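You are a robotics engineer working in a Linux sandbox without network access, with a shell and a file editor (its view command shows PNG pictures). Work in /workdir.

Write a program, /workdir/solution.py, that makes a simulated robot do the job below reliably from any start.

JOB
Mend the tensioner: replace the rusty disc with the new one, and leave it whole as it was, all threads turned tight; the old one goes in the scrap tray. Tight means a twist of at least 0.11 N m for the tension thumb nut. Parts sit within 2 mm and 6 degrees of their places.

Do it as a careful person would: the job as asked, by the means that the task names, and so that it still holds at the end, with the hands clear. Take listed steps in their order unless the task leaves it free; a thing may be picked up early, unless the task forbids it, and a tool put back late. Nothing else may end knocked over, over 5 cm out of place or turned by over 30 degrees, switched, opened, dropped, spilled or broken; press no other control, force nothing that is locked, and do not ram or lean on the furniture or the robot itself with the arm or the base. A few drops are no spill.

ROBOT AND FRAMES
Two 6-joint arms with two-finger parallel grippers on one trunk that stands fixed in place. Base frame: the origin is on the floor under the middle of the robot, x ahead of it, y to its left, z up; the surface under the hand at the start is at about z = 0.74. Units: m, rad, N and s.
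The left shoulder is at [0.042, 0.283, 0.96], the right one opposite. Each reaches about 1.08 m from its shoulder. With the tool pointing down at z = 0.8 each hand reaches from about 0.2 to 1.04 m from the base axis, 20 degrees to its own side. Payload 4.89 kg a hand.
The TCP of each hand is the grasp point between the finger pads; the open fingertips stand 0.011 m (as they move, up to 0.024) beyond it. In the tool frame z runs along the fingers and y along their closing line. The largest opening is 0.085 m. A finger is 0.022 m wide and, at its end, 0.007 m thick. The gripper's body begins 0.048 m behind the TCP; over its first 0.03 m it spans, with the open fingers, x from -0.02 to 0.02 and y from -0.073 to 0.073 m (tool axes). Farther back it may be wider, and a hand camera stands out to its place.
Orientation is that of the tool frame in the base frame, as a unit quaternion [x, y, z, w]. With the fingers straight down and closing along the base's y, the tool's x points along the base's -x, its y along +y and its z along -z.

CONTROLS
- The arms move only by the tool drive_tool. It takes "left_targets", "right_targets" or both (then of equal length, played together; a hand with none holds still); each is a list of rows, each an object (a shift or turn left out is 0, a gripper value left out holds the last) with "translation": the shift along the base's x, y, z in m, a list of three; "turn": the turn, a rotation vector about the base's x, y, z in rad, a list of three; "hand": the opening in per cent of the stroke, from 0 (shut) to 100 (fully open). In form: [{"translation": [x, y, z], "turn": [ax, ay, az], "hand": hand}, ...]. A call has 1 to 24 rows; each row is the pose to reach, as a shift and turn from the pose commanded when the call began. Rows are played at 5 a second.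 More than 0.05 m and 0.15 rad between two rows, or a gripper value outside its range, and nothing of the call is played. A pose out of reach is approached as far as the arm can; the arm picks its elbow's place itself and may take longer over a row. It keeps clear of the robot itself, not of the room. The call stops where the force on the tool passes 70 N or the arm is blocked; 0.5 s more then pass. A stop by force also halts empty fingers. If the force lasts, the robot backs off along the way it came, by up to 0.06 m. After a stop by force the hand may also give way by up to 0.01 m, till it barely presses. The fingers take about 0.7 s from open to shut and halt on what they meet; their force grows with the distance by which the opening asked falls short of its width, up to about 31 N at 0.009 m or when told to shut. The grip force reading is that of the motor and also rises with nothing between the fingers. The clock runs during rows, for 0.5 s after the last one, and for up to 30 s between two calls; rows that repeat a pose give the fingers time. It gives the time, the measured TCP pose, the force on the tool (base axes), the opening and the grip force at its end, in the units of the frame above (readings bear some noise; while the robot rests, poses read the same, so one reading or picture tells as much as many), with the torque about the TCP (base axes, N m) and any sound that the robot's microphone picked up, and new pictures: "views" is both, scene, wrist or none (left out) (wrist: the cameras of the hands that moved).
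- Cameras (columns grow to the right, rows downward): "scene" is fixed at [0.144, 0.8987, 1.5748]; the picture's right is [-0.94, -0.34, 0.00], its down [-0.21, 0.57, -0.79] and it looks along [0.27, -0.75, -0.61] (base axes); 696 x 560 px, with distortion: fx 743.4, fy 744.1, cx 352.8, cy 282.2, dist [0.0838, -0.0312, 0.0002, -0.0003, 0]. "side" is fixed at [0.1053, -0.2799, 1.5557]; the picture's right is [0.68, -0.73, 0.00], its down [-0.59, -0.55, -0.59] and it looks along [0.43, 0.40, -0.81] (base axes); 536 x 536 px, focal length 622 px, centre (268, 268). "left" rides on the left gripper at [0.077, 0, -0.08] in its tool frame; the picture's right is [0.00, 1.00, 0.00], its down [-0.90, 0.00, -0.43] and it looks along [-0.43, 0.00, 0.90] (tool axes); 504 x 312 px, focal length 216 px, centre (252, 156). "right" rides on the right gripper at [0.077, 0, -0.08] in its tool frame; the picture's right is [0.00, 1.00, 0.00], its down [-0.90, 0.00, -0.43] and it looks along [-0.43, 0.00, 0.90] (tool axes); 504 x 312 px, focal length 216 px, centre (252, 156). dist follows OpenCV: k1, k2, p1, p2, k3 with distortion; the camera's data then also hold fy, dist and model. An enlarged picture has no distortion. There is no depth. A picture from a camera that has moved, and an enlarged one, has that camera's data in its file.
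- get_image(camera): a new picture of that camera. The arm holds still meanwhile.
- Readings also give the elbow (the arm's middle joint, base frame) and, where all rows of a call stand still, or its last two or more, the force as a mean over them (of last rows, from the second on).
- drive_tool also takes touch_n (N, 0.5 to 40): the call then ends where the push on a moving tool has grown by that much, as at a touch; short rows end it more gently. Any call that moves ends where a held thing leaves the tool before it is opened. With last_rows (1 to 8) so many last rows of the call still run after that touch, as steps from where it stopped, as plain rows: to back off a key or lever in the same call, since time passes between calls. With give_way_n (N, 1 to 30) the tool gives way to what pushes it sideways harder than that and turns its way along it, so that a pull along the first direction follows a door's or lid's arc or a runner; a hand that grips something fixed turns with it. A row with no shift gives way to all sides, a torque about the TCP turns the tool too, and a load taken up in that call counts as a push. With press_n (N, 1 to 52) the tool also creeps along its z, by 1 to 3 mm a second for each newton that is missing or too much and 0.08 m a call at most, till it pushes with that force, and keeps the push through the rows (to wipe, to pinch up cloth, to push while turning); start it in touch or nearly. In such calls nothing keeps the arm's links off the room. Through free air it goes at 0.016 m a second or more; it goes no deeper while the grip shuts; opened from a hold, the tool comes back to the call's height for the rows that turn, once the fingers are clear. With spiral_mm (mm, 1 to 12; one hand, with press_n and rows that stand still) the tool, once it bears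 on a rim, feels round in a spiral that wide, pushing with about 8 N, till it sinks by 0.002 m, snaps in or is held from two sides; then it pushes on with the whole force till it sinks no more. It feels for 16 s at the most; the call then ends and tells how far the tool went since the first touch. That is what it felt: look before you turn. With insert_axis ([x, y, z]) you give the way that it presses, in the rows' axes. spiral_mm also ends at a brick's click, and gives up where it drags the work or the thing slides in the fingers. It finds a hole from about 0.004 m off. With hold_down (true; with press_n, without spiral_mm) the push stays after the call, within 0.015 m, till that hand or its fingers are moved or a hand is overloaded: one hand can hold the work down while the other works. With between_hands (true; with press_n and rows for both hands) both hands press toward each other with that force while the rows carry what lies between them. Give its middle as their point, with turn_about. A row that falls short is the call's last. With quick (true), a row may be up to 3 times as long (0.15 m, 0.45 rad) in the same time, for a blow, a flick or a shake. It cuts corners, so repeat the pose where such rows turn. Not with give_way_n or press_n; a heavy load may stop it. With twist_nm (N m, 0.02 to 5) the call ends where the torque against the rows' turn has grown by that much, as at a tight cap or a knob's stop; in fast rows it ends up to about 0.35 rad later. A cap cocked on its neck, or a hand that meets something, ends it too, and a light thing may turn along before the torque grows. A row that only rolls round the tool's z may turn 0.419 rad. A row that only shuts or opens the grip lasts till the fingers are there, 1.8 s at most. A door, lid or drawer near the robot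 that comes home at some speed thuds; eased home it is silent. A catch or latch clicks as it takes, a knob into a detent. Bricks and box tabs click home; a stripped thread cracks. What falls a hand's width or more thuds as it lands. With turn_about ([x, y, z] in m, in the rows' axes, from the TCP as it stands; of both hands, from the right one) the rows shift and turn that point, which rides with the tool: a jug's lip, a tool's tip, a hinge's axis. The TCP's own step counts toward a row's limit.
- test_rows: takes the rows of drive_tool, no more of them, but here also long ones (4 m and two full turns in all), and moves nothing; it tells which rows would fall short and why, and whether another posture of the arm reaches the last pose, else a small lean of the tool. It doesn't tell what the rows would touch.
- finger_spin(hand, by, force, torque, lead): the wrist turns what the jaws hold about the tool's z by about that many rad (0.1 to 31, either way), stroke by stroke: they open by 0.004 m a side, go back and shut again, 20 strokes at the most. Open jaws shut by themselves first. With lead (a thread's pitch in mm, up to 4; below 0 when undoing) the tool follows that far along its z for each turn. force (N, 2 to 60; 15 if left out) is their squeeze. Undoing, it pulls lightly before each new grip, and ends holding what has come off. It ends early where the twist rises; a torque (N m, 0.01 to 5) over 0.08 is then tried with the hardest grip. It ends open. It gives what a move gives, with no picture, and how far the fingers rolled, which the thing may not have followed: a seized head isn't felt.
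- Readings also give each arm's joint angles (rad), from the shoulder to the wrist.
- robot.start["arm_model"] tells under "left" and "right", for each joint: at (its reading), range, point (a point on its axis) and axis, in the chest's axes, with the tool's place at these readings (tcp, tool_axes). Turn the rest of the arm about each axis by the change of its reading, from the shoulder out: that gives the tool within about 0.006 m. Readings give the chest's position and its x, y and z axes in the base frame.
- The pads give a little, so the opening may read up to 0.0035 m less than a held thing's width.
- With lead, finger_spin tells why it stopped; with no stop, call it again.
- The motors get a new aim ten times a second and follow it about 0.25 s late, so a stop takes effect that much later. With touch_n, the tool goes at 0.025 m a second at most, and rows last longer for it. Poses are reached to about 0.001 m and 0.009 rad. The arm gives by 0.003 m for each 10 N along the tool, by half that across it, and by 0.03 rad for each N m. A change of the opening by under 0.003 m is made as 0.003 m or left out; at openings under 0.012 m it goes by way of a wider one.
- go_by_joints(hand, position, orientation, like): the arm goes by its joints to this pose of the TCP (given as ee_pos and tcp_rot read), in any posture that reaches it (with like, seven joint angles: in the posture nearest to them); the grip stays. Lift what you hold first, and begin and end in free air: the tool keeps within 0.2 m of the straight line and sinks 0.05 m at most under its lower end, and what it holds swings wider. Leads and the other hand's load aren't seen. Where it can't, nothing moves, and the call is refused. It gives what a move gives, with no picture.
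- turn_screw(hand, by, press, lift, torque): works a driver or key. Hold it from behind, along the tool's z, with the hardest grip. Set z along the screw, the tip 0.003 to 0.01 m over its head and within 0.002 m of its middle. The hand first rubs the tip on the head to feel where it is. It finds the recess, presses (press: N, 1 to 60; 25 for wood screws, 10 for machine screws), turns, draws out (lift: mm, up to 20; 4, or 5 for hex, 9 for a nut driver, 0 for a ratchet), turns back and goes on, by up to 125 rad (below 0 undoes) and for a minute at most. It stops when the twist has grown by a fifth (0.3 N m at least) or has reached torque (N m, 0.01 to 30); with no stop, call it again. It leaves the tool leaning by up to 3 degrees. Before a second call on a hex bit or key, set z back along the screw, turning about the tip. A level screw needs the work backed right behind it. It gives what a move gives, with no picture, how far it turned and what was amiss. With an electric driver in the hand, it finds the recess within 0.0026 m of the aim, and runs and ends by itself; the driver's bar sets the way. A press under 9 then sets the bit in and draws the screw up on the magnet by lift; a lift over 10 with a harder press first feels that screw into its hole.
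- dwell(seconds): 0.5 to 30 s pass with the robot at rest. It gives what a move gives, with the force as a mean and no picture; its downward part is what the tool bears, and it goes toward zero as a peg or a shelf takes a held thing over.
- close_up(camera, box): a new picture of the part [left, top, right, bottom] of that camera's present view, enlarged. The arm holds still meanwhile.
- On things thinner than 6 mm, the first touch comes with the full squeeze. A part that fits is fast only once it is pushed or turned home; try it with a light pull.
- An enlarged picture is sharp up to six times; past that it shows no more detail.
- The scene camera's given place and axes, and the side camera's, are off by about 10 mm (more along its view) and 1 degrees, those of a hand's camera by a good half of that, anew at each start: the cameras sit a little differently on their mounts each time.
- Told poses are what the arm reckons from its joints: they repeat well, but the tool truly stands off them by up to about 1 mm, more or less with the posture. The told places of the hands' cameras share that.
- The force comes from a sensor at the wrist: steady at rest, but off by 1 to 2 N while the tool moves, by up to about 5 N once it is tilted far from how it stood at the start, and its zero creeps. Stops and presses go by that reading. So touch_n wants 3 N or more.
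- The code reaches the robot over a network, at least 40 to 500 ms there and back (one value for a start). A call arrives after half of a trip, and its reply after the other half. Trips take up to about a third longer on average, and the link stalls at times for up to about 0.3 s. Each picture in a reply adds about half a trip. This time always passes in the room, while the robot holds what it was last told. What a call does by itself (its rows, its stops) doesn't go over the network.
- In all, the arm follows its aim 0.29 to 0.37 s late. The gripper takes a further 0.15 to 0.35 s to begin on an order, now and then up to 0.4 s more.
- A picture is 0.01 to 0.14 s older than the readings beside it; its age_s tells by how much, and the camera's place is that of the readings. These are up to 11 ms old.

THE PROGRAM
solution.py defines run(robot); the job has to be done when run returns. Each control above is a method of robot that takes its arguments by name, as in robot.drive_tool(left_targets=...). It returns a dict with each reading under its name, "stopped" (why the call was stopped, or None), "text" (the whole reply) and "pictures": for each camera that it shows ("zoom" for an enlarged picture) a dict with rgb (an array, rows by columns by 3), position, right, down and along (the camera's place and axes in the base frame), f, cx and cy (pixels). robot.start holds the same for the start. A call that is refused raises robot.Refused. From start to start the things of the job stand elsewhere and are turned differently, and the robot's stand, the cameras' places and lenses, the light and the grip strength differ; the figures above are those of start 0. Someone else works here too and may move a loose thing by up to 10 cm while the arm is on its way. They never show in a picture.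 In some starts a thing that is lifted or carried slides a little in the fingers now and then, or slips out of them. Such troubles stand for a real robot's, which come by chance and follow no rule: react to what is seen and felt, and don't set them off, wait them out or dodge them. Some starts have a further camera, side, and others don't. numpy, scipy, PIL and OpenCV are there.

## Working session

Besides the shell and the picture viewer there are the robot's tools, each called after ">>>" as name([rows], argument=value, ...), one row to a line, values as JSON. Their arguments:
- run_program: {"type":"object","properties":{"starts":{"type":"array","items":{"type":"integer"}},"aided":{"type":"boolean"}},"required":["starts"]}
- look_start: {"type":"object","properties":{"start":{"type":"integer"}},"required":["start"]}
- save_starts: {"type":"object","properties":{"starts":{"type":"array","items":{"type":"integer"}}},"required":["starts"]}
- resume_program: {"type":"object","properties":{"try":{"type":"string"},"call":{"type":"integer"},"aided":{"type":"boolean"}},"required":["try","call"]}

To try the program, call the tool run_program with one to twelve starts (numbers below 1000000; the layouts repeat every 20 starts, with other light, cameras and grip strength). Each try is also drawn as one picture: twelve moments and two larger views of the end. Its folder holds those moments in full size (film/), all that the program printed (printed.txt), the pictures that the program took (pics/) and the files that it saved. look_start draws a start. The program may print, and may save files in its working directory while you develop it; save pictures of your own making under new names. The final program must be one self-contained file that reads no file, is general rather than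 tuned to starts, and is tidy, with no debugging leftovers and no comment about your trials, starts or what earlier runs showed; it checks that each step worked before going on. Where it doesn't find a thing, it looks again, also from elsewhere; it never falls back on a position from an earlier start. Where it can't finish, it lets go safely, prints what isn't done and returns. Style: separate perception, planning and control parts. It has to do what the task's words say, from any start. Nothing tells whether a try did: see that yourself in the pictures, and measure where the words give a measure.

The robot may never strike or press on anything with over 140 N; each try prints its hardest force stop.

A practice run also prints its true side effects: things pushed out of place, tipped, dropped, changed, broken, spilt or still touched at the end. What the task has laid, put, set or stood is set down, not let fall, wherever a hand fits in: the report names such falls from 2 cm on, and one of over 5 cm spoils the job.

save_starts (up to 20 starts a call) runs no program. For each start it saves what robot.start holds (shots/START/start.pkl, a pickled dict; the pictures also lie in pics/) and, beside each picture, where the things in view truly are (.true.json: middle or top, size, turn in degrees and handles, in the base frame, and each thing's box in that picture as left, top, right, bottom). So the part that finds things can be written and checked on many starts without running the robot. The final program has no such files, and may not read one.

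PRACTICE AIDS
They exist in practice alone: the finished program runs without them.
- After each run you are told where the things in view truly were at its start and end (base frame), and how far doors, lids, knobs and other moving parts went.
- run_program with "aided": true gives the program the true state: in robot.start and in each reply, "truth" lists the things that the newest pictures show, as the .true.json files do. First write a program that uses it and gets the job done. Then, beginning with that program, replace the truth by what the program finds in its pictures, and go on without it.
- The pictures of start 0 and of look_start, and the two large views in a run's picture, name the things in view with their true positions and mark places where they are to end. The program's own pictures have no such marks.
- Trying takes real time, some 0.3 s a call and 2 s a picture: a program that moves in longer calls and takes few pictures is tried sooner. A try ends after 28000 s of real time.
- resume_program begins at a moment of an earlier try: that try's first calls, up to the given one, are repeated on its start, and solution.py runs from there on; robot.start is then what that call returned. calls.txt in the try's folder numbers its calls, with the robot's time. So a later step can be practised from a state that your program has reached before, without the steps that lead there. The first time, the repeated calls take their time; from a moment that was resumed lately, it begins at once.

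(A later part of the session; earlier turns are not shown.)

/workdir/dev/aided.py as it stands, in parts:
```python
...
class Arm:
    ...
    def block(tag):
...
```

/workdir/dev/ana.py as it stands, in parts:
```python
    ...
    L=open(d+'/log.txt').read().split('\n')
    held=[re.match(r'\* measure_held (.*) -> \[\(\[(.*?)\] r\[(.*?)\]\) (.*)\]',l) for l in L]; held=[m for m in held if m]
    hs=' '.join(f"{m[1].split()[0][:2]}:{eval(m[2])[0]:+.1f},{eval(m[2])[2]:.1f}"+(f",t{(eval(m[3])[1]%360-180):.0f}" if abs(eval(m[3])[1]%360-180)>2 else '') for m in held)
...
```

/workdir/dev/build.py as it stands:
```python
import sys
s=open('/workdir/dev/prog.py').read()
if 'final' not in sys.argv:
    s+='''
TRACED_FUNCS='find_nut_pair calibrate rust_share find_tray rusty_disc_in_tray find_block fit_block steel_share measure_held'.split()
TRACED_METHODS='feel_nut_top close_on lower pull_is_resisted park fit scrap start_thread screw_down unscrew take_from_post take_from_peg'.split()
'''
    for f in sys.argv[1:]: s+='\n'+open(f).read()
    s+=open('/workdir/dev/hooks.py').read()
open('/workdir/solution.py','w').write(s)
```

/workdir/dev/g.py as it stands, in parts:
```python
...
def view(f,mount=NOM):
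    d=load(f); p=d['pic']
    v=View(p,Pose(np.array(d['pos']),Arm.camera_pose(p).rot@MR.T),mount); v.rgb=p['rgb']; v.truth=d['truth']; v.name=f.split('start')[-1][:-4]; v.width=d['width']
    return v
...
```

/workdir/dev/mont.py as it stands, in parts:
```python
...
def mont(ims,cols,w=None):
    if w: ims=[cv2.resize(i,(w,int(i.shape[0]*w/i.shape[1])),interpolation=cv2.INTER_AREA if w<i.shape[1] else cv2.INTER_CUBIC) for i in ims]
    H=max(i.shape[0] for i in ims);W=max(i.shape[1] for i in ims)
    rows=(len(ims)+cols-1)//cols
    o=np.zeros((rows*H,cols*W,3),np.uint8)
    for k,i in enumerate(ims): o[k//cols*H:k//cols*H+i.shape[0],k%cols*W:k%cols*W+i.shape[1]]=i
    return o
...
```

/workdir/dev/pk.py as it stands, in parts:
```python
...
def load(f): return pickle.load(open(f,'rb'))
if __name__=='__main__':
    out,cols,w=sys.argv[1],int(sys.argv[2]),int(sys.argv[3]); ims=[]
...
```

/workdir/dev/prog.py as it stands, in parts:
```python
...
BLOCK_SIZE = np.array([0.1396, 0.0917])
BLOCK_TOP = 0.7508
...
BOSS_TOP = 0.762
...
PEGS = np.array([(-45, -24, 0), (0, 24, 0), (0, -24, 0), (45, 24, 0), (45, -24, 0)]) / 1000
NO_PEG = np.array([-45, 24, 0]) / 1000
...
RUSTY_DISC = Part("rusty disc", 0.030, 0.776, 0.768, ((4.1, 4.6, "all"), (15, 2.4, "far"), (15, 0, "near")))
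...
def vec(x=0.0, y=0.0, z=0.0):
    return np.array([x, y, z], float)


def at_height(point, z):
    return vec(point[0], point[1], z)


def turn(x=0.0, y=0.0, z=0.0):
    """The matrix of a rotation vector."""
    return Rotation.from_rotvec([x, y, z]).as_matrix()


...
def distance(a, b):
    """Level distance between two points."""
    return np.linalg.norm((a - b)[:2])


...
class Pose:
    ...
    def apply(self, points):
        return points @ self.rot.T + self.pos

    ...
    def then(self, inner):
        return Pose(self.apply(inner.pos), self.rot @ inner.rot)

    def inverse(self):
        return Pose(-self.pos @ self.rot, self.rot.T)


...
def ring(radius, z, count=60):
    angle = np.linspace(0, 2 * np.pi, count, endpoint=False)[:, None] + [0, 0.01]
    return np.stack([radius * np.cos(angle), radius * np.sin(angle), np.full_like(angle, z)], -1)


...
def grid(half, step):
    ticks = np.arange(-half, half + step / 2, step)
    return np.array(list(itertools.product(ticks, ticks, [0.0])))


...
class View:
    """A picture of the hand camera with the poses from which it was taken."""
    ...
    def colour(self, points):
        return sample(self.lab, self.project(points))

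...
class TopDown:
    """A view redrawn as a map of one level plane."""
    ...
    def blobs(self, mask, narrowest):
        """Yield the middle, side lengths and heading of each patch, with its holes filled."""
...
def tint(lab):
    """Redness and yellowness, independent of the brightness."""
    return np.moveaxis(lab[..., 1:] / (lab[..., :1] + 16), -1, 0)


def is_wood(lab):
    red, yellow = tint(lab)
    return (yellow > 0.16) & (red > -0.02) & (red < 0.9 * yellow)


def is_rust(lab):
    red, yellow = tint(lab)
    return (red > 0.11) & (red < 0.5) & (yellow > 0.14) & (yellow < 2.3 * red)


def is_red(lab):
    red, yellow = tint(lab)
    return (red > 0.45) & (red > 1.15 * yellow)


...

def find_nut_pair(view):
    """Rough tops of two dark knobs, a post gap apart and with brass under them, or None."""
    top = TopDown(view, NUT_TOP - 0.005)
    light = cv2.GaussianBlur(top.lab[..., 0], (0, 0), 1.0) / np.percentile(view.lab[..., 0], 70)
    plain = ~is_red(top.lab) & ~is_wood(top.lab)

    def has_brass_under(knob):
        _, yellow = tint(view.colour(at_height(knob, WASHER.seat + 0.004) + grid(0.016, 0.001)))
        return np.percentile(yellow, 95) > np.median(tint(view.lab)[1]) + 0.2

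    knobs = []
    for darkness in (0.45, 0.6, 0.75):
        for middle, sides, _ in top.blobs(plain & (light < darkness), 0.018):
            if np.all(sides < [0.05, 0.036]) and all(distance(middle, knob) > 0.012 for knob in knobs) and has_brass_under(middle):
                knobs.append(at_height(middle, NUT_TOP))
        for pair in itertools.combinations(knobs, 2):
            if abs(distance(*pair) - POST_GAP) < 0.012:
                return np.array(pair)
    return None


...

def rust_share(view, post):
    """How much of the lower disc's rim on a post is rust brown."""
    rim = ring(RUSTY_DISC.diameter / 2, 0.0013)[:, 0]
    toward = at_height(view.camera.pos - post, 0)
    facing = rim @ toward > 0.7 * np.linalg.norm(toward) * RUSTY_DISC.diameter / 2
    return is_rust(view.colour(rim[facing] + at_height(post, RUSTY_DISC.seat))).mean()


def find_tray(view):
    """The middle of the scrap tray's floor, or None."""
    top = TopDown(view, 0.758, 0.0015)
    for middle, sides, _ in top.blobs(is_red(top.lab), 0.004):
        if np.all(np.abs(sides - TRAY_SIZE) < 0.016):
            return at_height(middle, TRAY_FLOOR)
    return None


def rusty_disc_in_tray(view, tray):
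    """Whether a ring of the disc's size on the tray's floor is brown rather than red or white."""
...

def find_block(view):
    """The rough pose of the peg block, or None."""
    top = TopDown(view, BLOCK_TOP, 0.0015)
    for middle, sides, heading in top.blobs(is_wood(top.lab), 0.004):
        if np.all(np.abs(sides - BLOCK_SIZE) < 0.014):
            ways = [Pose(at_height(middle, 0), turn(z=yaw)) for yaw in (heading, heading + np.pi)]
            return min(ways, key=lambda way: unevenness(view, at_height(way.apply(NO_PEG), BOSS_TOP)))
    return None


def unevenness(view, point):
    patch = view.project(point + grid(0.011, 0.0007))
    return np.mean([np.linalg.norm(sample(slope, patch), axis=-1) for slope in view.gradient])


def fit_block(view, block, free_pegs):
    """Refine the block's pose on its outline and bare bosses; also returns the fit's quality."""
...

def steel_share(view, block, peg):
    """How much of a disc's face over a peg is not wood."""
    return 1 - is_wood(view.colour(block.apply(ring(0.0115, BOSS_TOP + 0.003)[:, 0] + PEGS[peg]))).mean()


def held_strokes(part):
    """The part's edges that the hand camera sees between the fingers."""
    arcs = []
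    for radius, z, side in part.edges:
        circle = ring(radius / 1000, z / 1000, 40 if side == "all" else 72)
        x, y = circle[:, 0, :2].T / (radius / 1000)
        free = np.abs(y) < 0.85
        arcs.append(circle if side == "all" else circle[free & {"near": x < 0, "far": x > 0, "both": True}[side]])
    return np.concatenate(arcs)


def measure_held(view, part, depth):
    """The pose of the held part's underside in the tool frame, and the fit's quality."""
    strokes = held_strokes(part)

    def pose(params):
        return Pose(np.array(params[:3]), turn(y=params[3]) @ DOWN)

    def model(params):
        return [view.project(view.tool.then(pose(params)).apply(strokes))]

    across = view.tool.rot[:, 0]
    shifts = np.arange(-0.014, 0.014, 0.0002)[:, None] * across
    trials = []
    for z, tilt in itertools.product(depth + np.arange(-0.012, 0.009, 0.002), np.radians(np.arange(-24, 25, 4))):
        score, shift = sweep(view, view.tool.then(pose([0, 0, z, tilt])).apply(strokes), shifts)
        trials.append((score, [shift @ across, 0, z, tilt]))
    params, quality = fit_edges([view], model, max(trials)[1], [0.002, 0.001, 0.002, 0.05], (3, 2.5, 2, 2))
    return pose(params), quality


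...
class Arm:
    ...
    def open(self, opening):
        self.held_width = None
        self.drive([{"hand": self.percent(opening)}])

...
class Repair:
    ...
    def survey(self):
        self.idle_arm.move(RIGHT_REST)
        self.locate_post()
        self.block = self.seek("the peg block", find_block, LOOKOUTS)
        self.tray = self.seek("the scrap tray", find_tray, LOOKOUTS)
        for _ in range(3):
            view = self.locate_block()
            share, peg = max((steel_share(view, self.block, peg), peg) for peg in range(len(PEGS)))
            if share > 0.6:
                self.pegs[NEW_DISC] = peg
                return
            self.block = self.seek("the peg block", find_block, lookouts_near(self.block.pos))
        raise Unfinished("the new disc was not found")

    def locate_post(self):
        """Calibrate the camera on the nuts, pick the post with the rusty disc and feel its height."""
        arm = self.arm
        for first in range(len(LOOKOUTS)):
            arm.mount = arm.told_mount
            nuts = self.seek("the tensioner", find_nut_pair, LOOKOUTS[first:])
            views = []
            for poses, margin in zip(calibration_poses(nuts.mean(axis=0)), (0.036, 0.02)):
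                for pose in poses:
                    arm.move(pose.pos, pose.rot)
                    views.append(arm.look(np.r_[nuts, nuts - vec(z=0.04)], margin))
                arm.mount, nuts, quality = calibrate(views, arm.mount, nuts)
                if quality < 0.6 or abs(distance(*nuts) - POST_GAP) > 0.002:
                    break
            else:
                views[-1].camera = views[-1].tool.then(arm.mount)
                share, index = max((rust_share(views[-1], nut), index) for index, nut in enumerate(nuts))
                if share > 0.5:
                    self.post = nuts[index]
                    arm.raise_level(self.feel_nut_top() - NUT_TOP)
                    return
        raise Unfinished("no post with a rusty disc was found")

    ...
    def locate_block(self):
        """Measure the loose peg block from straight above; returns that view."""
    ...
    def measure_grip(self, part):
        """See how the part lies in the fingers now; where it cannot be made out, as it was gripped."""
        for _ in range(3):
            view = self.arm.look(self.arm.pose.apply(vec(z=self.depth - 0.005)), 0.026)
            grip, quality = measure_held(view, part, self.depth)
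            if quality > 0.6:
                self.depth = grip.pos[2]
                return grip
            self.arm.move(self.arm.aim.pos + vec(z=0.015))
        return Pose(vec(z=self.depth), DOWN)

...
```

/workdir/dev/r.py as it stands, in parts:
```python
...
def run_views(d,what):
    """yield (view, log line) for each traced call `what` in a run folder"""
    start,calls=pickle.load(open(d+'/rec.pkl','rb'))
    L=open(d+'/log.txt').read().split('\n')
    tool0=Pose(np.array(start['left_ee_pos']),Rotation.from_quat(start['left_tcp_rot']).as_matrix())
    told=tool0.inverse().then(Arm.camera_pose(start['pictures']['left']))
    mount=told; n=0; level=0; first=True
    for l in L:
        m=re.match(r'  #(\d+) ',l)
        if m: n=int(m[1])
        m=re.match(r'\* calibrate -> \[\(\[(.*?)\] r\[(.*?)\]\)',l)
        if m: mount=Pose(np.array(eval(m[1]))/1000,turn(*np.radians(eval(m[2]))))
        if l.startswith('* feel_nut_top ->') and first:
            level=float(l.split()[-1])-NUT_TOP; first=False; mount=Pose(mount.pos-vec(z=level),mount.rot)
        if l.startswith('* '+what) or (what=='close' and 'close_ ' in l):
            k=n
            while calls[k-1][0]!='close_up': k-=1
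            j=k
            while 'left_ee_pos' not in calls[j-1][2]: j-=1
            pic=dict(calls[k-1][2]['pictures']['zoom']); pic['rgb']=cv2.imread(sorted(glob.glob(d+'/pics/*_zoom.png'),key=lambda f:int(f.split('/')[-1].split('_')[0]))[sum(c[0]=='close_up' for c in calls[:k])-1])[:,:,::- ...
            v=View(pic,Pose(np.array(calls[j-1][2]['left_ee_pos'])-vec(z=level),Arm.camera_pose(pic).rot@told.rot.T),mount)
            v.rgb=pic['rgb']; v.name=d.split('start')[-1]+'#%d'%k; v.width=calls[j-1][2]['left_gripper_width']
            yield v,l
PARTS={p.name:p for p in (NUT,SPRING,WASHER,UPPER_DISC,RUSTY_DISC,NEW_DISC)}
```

```bash
cd /workdir && for s in 21 27 29; do grep "inject\|spiral\|^\* lower\|^\* fit \|press_n" runs/016_start$s/log.txt | tail -n +5 | sed -e "s/'turn_about': \[[^]]*\]//" -e "s/{'press_n': 10.*-1\]}/SPIRAL/" | cut -c1-210 | grep -v "^\* fit" | tr '\n' '|' | sed 's/\* lower -> /L/g' ; echo; echo; done
```

```text
! inject post [ 1.5 -1.5  0. ]|L0.8144|L0.8142|  #158 drive_ t279.7 [0.5661, 0.0134, 0.7957] j0.475 w0.0283 F[-0.4, -0.2, 1.0] T0.01 SPIRAL stopped in row 3 (left hand): it sank and bears again, or is held from two sides ['the left tool went since the first|L0.8139|L0.8140|  #180 drive_ t313.8 [0.5658, 0.0136, 0.8008] j0.468 w0.03 F[-0.6, -0.2, 0.7] T0.01 SPIRAL stopped in row 3 (left hand): it sank and bears again, or is held from two sides ['the left tool went since the first t|L0.7996|L0.8129|  #202 drive_ t348.2 [0.5667, 0.0134, 0.8091] j0.469 w0.0239 F[-0.3, -0.2, 0.9] T0.01 SPIRAL stopped in row 3 (left hand): it sank and bears again, or is held from two sides ['the left tool went since the first|L0.8145|L0.8144|  #224 drive_ t381.5 [0.5668, 0.0134, 0.8156] j0.475 w0.016 F[-0.5, 0.4, 1.3] T0.0 SPIRAL stopped in row 3 (left hand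): it sank and bears again, or is held from two sides ['the left tool went since the first to|L0.8155|  #241 drive_ t409.5 [0.5659, 0.0134, 0.8338] j0.003 w0.0244 F[-2.1, 4.5, 4.7] T0.02 {'press_n': 5, 'twist_nm': 0.08, 'touch_n': 18, }  |  #242 drive_ t414.5 [0.5643, 0.014, 0.8333] j-2.845 w0.0244 F[-13.1, 12.9, 6.4] T0.03 {'press_n': 5, 'twist_nm': 0.08, 'touch_n': 18, }  |

! inject post [ 1.6 -1.4  0. ]|L0.8148|L0.8140|  #158 drive_ t266.4 [0.5647, 0.0138, 0.7951] j0.475 w0.0291 F[-0.3, 0.1, 1.3] T0.01 SPIRAL stopped in row 3 (left hand): it sank and bears again, or is held from two sides ['the left tool went since the first |L0.8141|L0.8143|  #180 drive_ t298.4 [0.5662, 0.0138, 0.8005] j0.469 w0.0301 F[-0.6, 0.6, 1.9] T0.02 SPIRAL stopped in row 3 (left hand): it sank and bears again, or is held from two sides ['the left tool went since the first |L0.8140|L0.7879|L0.8142|L0.8144|  #223 drive_ t358.6 [0.5655, 0.0139, 0.8147] j0.469 w0.016 F[-0.1, 0.3, 1.9] T0.01 SPIRAL stopped in row 3 (left hand): it sank and bears again, or is held from two sides ['the left tool went since the first t|L0.8155|  #240 drive_ t384.6 [0.5653, 0.0141, 0.8344] j0.77 w0.0243 F[-0.7, -3.8, -0.1] T-0.01 {'press_n': 5, 'twist_nm': 0.08, 'touch_n': 18, } stopped in row 18 (left hand): touch |L0.8156|  #250 drive_ t404.1 [0.5668, 0.0113, 0.8356] j0.0 w0.0243 F[-0.8, 0.4, 5.3] T-0.01 {'press_n': 5, 'twist_nm': 0.08, 'touch_n': 18, }  |  #251 drive_ t411.1 [0.563, 0.0145, 0.8341] j-2.85 w0.0243 F[-8.4, 1.2, 6.2] T0.01 {'press_n': 5, 'twist_nm': 0.08, 'touch_n': 18, }  |

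! inject post [0.8 1.9 0. ]|L0.8153|L0.8160|  #158 drive_ t305.8 [0.5655, 0.0642, 0.7962] j0.394 w0.0297 F[-0.1, 0.1, 1.2] T0.03 SPIRAL stopped in row 3 (left hand): it sank and bears again, or is held from two sides ['the left tool went since the first |L0.8157|L0.8153|  #180 drive_ t342.4 [0.5665, 0.0643, 0.8013] j0.391 w0.0299 F[-0.2, 0.0, 1.8] T0.03 SPIRAL stopped in row 3 (left hand): it sank and bears again, or is held from two sides ['the left tool went since the first |L0.7883|L0.8146|L0.8146|  #217 drive_ t404.1 [0.5662, 0.0647, 0.8161] j0.401 w0.0161 F[0.0, -0.2, 1.6] T0.0 SPIRAL stopped in row 3 (left hand): it sank and bears again, or is held from two sides ['the left tool went since the first t|L0.8147|  #234 drive_ t435.9 [0.5653, 0.0637, 0.8347] j0.002 w0.0248 F[-3.0, -6.1, 6.3] T0.02 {'press_n': 5, 'twist_nm': 0.08, 'touch_n': 18, }  |  #235 drive_ t441.1 [0.5649, 0.064, 0.8342] j-2.848 w0.0248 F[-4.6, -19.5, 6.3] T0.04 {'press_n': 5, 'twist_nm': 0.08, 'touch_n': 18, }  |
```

```bash
cd /workdir && nproc && cat > dev/audit.py <<'EOF'
import sys; sys.path.insert(0,'/workdir/dev')
from r import *
from multiprocessing import Pool
cv2.setNumThreads(1)
def pert(v,P,rng):
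    g,gam,bl,no=P
    im=v.rgb.astype(np.float32)/255
    z=v.focal/216
    if bl: im=cv2.GaussianBlur(im,(0,0),bl)
    im=np.clip(im*g,0,1)**gam
    im=np.clip(im+rng.normal(0,no/255,im.shape),0,1)
    pic=dict(rgb=(im*255).round().astype(np.uint8),f=v.focal,cx=v.centre[0]+.5,cy=v.centre[1]+.5)
    w=View(pic,v.tool,v.tool.inverse().then(v.camera)); w.rgb=pic['rgb']; w.name=v.name
    return w
def one(a):
    d,seed=a
    rng=np.random.default_rng(seed)
    P=(np.array([1+rng.uniform(-.1,.1),1,1+rng.uniform(-.1,.1)])*rng.uniform(.7,1.3),rng.uniform(.85,1.18),rng.uniform(0,1.0),rng.uniform(0,4))
    out=[]
    L=open(d+'/log.txt').read()
    def val(l): return np.array(eval(re.search(r'-> \(?\[?\(?(\[.*?\])',l)[1].replace('[[','[')))/1000
    v,l=next(run_views(d,'find_nut_pair')); r=find_nut_pair(pert(v,P,rng)); r0=find_nut_pair(v)
    if r0 is not None and (r is None or distance(r.mean(0),r0.mean(0))>0.006): out.append('nutpair '+('none' if r is None else 'WRONG'))
    for name,f in (('find_tray',find_tray),('find_block',find_block)):
        vs=list(run_views(d,name))
        for k,(v,l) in enumerate(vs[:4]):
            r0=f(v); w=pert(v,P,rng); r=f(w)
            if r0 is None: continue
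            if r is None: out.append(f'{name}{k} none'); continue
            if name=='find_tray':
                if distance(r,r0)>0.004: out.append(f'tray{k} off')
                if k==len(vs)-1 and not rusty_disc_in_tray(w,r): out.append('rusty not in tray')
            else:
                if distance(r.apply(PEGS[0]),r0.apply(PEGS[0]))>0.005: out.append(f'block{k} OFF')
                elif k==1:
                    b,q=fit_block(w,r,range(5)); b0,q0=fit_block(v,r0,range(5))
                    sh=sorted(steel_share(w,b,p) for p in range(5))
                    if q<0.6 or distance(b.apply(PEGS[0]),b0.apply(PEGS[0]))>0.0005: out.append('fitblock q%.2f'%q)
                    if sh[-1]<0.7 or sh[-2]>0.5: out.append('steel %.2f %.2f'%(sh[-1],sh[-2]))
    m=[x for x in L.split('\n') if x.startswith('* calibrate')][-1]
    nuts=np.array(eval(re.search(r'\) (\[\[.*\]\])',m)[1]))/1000
    v,l=next(run_views(d,'rust_share')); w=pert(v,P,rng)
    sh=[rust_share(w,n) for n in nuts[np.argsort(nuts[:,1])]]
    if sh[1]<0.6 or sh[0]>0.3: out.append('rust %.2f %.2f'%(sh[1],sh[0]))
    for v,l in run_views(d,'measure_held'):
        part=PARTS[re.match(r'\* measure_held (.*) ->',l)[1]]; p0=val(l)
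        g,q=measure_held(pert(v,P,rng),part,p0[2])
        e=np.abs(g.pos-p0)*1000
        if q<0.6 or e[0]>0.6 or e[1]>0.6 or e[2]>1.5: out.append(f'held {part.name} q{q:.2f} e{e.round(1).tolist()}')
    return d[-12:],[np.round(x,2).tolist() for x in P],out
if __name__=='__main__':
    ds=sorted(glob.glob('/workdir/runs/01[1-3]_*'))
    with Pool(4) as p:
        R=p.map(one,[(d,int(sys.argv[1])+i+100*k) for i,d in enumerate(ds) for k in range(2)])
    print(len(R))
    for r in R:
        if r[2]: print(*r)
EOF
time python3 dev/audit.py 0
```

```text
2
48
/012_start26 [[1.13, 1.19, 1.14], 0.88, 0.6, 2.91] ['rust 0.33 0.00']
/012_start26 [[1.11, 1.19, 1.21], 0.95, 0.68, 1.86] ['rust 0.07 0.00']
/012_start32 [[1.08, 1.18, 1.12], 1.04, 0.09, 1.73] ['rust 0.53 0.00']
/012_start32 [[0.78, 0.81, 0.76], 1.13, 0.86, 0.41] ['held thumb nut q0.60 e[0.0, 0.1, 0.0]', 'held thumb nut q0.56 e[0.1, 0.1, 0.0]']
/012_start33 [[0.89, 0.83, 0.86], 0.89, 0.38, 3.02] ['rust 0.27 0.00']
/012_start35 [[0.85, 0.77, 0.7], 1.0, 0.96, 0.56] ['steel 0.00 0.00']
/012_start38 [[1.14, 1.06, 1.02], 1.11, 0.72, 3.66] ['held upper disc q0.63 e[0.7, 0.2, 0.9]']
/012_start38 [[1.16, 1.15, 1.23], 0.96, 0.6, 0.78] ['held upper disc q0.60 e[0.2, 0.0, 0.3]']
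/012_start41 [[0.98, 1.06, 1.06], 0.86, 0.15, 3.71] ['rust 0.53 0.00']
/012_start41 [[0.93, 1.0, 0.94], 1.07, 0.77, 0.44] ['rust 0.40 0.00', 'held thumb nut q0.59 e[0.0, 0.1, 0.0]']
13_start2015 [[0.72, 0.79, 0.73], 1.05, 0.46, 4.0] ['find_block0 none', 'fitblock q0.50', 'steel 1.00 0.57', 'rust 0.13 0.00']
/013_start43 [[1.11, 1.03, 0.96], 0.97, 0.21, 1.54] ['steel 0.48 0.00']
/013_start43 [[1.14, 1.06, 0.99], 0.97, 0.51, 1.21] ['steel 0.37 0.00']
/013_start44 [[0.94, 0.87, 0.94], 0.92, 0.53, 0.15] ['held thumb nut q0.60 e[0.1, 0.0, 0.1]']
/013_start47 [[0.91, 0.85, 0.78], 1.07, 0.58, 2.25] ['steel 0.60 0.00']
/013_start49 [[0.73, 0.75, 0.71], 1.07, 0.46, 3.95] ['rust 0.40 0.00']
/013_start50 [[0.86, 0.83, 0.76], 0.91, 0.18, 3.25] ['steel 0.37 0.00']
real	1m25.706s
user	2m46.186s
sys	0m2.971s
```

```bash
cd /workdir && cat > /tmp/t3.py <<'EOF'
import sys; sys.path.insert(0,'/workdir/dev')
from audit import *
def rim_tint(view,post):
    rim = ring(RUSTY_DISC.diameter / 2, 0.0013)[:, 0]
    toward = at_height(view.camera.pos - post, 0)
    facing = rim @ toward > 0.7 * np.linalg.norm(toward) * RUSTY_DISC.diameter / 2
    return np.median(tint(view.colour(rim[facing] + at_height(post, RUSTY_DISC.seat))),axis=1)
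def face(view,block,peg):
    return np.median(tint(view.colour(block.apply(ring(0.0115, BOSS_TOP + 0.003)[:, 0] + PEGS[peg]))),axis=1)
A=[];B=[];W=[]
for i,d in enumerate(sorted(glob.glob('/workdir/runs/01[1-36]_*'))):
    L=open(d+'/log.txt').read()
    m=[x for x in L.split('\n') if x.startswith('* calibrate')][-1]
    nuts=np.array(eval(re.search(r'\) (\[\[.*\]\])',m)[1]))/1000
    v,l=next(run_views(d,'rust_share')); vb,l=next(run_views(d,'steel_share')); b=fit_block(vb,find_block(vb),range(5))[0]
    for k in range(5):
        rng=np.random.default_rng(i*10+k)
        P=(np.array([1+rng.uniform(-.1,.1),1,1+rng.uniform(-.1,.1)])*rng.uniform(.7,1.3),rng.uniform(.85,1.18),rng.uniform(0,1.0),rng.uniform(0,4)) if k else (1,1,0,0)
        w=pert(v,P,rng); t=[rim_tint(w,n) for n in nuts[np.argsort(nuts[:,1])]]
        A.append([k>0,*t[0],*t[1],*(t[1]-t[0])])
        w=pert(vb,P,rng); f=np.array([face(w,b,p) for p in range(5)]); dd=np.sort(np.linalg.norm(f-np.median(f,0),axis=1))
        B.append([k>0,dd[-1],dd[-2],*np.median(f,0),*f[np.argmin(f[:,1])],np.sort(f[:,1])[1]-f[:,1].min()])
for M in (np.array(A),np.array(B)):
    for k in (0,1):
        X=M[M[:,0]==k,1:]; print(k,'min',X.min(0),'\n  max',X.max(0))
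EOF
python3 /tmp/t3.py
```

```text
0 min [-0.088 -0.013  0.137  0.192  0.212  0.185] 
  max [-0.028  0.137  0.304  0.368  0.332  0.27 ]
1 min [-0.189 -0.077  0.03   0.126  0.148  0.107] 
  max [0.051 0.196 0.385 0.412 0.372 0.33 ]
0 min [ 0.297  0.038  0.042  0.285 -0.064 -0.014  0.244] 
  max [0.341 0.086 0.146 0.423 0.01  0.132 0.292]
1 min [ 0.264  0.029 -0.02   0.243 -0.149 -0.085  0.215] 
  max [0.383 0.115 0.227 0.464 0.082 0.187 0.324]
```

```bash
cd /workdir && python3 - <<'EOF'
s=open('dev/prog.py').read()
def rep(a,b,n=1):
    global s
    assert s.count(a)==n,(a,s.count(a))
    s=s.replace(a,b)
def between(a,b,new):
    global s
    i=s.index(a); j=s.index(b,i); s=s[:i]+new+s[j:]
between('def is_rust','def is_red','')
rep("(red > -0.02)","(red > -0.05)")
between('def rust_share','def find_tray','''def find_rusty_post(view, posts):
    """The one of two posts whose lower disc has a clearly browner rim, or None."""

    def brownness(post):
        rim = ring(RUSTY_DISC.diameter / 2, 0.0013)[:, 0]
        toward = at_height(view.camera.pos - post, 0)
        facing = rim @ toward > 0.7 * np.linalg.norm(toward) * RUSTY_DISC.diameter / 2
        return np.median(sum(tint(view.colour(rim[facing] + at_height(post, RUSTY_DISC.seat)))))

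    scores = [brownness(post) for post in posts]
    return posts[np.argmax(scores)] if np.ptp(scores) > 0.15 else None


''')
between('def steel_share','def held_strokes','''def find_new_disc(view, block):
    """The peg that has steel rather than wood round it, or None."""
    face = ring(0.0115, BOSS_TOP + 0.003)[:, 0]
    yellow = [np.median(tint(view.colour(block.apply(face + peg)))[1]) for peg in PEGS]
    return int(np.argmin(yellow)) if np.median(yellow) - min(yellow) > 0.14 else None


''')
rep('''            view = self.locate_block()
            share, peg = max((steel_share(view, self.block, peg), peg) for peg in range(len(PEGS)))
            if share > 0.6:
''','''            peg = find_new_disc(self.locate_block(), self.block)
            if peg is not None:
''')
rep('''                share, index = max((rust_share(views[-1], nut), index) for index, nut in enumerate(nuts))
                if share > 0.5:
                    self.post = nuts[index]
''','''                self.post = find_rusty_post(views[-1], nuts)
                if self.post is not None:
''')
rep("            if quality > 0.6:\n                self.depth","            if quality > 0.5:\n                self.depth")
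open('dev/prog.py','w').write(s)
b=open('dev/build.py').read().replace('rust_share','find_rusty_post').replace('steel_share','find_new_disc'); open('dev/build.py','w').write(b)
a=open('dev/audit.py').read()
a=a.replace("""                    sh=sorted(steel_share(w,b,p) for p in range(5))
""","").replace("if sh[-1]<0.7 or sh[-2]>0.5: out.append('steel %.2f %.2f'%(sh[-1],sh[-2]))","if find_new_disc(w,b) is None or find_new_disc(w,b)!=find_new_disc(v,b0): out.append('steel')")
a=a.replace("""    sh=[rust_share(w,n) for n in nuts[np.argsort(nuts[:,1])]]
    if sh[1]<0.6 or sh[0]>0.3: out.append('rust %.2f %.2f'%(sh[1],sh[0]))""","""    r=find_rusty_post(w,nuts)
    if r is None or r[1]<nuts[:,1].max(): out.append('rust')""").replace("if q<0.6 or e[0]","if q<0.5 or e[0]")
open('dev/audit.py','w').write(a)
EOF
python3 dev/audit.py 0; python3 dev/audit.py 1000
```

```text
48
/012_start38 [[1.14, 1.06, 1.02], 1.11, 0.72, 3.66] ['held upper disc q0.63 e[0.7, 0.2, 0.9]']
48
/012_start33 [[1.0, 1.09, 0.99], 1.1, 0.49, 0.16] ['find_block0 none', 'find_block1 none', 'find_block2 none', 'find_block3 none']
/012_start38 [[0.67, 0.73, 0.7], 0.94, 0.83, 2.44] ['held upper disc q0.56 e[1.3, 0.3, 1.5]']
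/012_start38 [[0.71, 0.72, 0.68], 1.1, 0.08, 2.07] ['held upper disc q0.58 e[0.7, 0.2, 0.9]']
13_start2015 [[1.36, 1.24, 1.13], 1.08, 0.46, 2.7] ['find_block0 none']
/013_start49 [[0.95, 1.05, 1.14], 1.06, 0.51, 2.97] ['find_block0 none']
```

```bash
cd /workdir && cat > /tmp/t4.py <<'EOF'
import sys; sys.path.insert(0,'/workdir/dev')
from audit import *
ims=[]
for d,P in (('012_start33',([1.0, 1.09, 0.99], 1.1, 0.49, 0.16)),('013_start2015',([1.36, 1.24, 1.13], 1.08, 0.46, 2.7)),('013_start49',([0.95, 1.05, 1.14], 1.06, 0.51, 2.97))):
    v,l=next(run_views('/workdir/runs/'+d,'find_block')); w=pert(v,(np.array(P[0]),*P[1:]),np.random.default_rng(0))
    ims+= [w.rgb[:,:,::-1], np.repeat(is_wood(w.lab)[...,None].astype(np.uint8)*255,3,2)]
    b=find_block(v); print(np.percentile(tint(w.colour(b.apply(grid(0.04,0.002)+vec(z=BLOCK_TOP)))),[10,50,90],axis=1).T, np.median(tint(w.lab),axis=(1,2)))
cv2.imwrite('/workdir/dev/m1.png',mont(ims,2,420))
EOF
python3 /tmp/t4.py
```

```text
[[-0.082 -0.052 -0.022]
 [ 0.297  0.374  0.398]] [-0.151 -0.051]
[[0.076 0.156 0.199]
 [0.387 0.508 0.545]] [-0.051  0.107]
[[-0.052 -0.018  0.021]
 [ 0.098  0.161  0.198]] [-0.053 -0.215]
```

View /workdir/dev/m1.png

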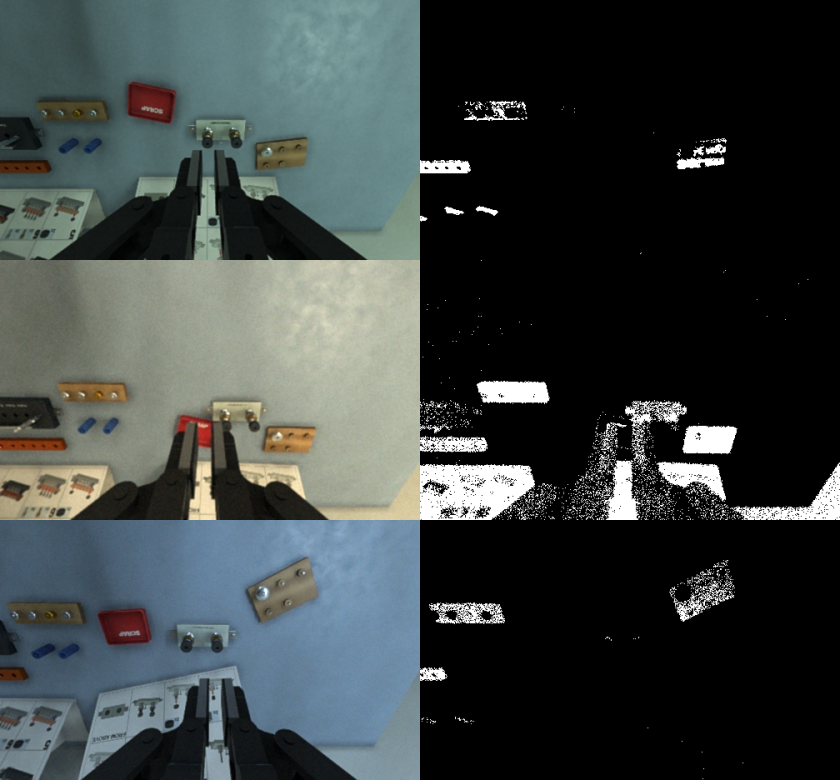

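```bash
cd /workdir && cat > dev/ed.py <<'EOF'
class Ed:
    def __init__(s,f='/workdir/dev/prog.py'): s.f=f; s.s=open(f).read()
    def rep(s,a,b,n=1):
        assert s.s.count(a)==n,(a,s.s.count(a)); s.s=s.s.replace(a,b)
    def between(s,a,b,new):
        i=s.s.index(a); j=s.s.index(b,i); s.s=s.s[:i]+new+s.s[j:]
    def save(s): open(s.f,'w').write(s.s)
EOF
python3 - <<'EOF'
import sys; sys.path.insert(0,'/workdir/dev')
from ed import Ed
e=Ed()
e.between('def is_wood','def is_red','''def is_wood(lab, palest=0.16):
    red, yellow = tint(lab)
    return (yellow > palest) & (red > -0.12) & (red < 0.9 * yellow)


''')
e.between('def find_block','def unevenness','''def find_block(view):
    """The rough pose of the peg block, or None."""
    top = TopDown(view, BLOCK_TOP, 0.0015)
    for palest in (0.16, 0.27, 0.06):
        for middle, sides, heading in top.blobs(is_wood(top.lab, palest), 0.004):
            if np.all(np.abs(sides - BLOCK_SIZE) < 0.014):
                ways = [Pose(at_height(middle, 0), turn(z=yaw)) for yaw in (heading, heading + np.pi)]
                return min(ways, key=lambda way: unevenness(view, at_height(way.apply(NO_PEG), BOSS_TOP)))
    return None


''')
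e.save()
EOF
python3 dev/audit.py 0; python3 dev/audit.py 1000;  python3 dev/audit.py 2000
```

```text
48
/012_start38 [[1.14, 1.06, 1.02], 1.11, 0.72, 3.66] ['held upper disc q0.63 e[0.7, 0.2, 0.9]']
/013_start50 [[0.86, 0.83, 0.76], 0.91, 0.18, 3.25] ['nutpair none']
48
/011_start31 [[1.28, 1.19, 1.09], 1.15, 0.48, 2.21] ['nutpair none']
/012_start38 [[0.67, 0.73, 0.7], 0.94, 0.83, 2.44] ['held upper disc q0.56 e[1.3, 0.3, 1.5]']
/012_start38 [[0.71, 0.72, 0.68], 1.1, 0.08, 2.07] ['held upper disc q0.58 e[0.7, 0.2, 0.9]']
48
/012_start38 [[1.19, 1.26, 1.19], 0.94, 0.6, 1.25] ['held upper disc q0.63 e[0.7, 0.2, 0.9]']
3_start30013 [[0.93, 0.86, 0.9], 1.02, 0.79, 3.97] ['held upper disc q0.72 e[0.6, 0.0, 0.9]']
/013_start44 [[1.24, 1.25, 1.17], 1.18, 0.14, 0.73] ['nutpair none']
```

```bash
cd /workdir && python3 - <<'EOF'
import sys; sys.path.insert(0,'/workdir/dev')
from ed import Ed
e=Ed()
e.rep("def is_wood(lab, palest=0.16):","def is_wood(lab, palest):")
e.rep("~is_wood(top.lab)","~is_wood(top.lab, 0.27)")
e.save()
EOF
python3 dev/audit.py 0; python3 dev/audit.py 1000;  python3 dev/audit.py 2000; python3 dev/build.py
```

```text
48
/012_start38 [[1.14, 1.06, 1.02], 1.11, 0.72, 3.66] ['held upper disc q0.63 e[0.7, 0.2, 0.9]']
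48
/012_start38 [[0.67, 0.73, 0.7], 0.94, 0.83, 2.44] ['held upper disc q0.56 e[1.3, 0.3, 1.5]']
/012_start38 [[0.71, 0.72, 0.68], 1.1, 0.08, 2.07] ['held upper disc q0.58 e[0.7, 0.2, 0.9]']
48
/012_start38 [[1.19, 1.26, 1.19], 0.94, 0.6, 1.25] ['held upper disc q0.63 e[0.7, 0.2, 0.9]']
3_start30013 [[0.93, 0.86, 0.9], 1.02, 0.79, 3.97] ['held upper disc q0.72 e[0.6, 0.0, 0.9]']
```

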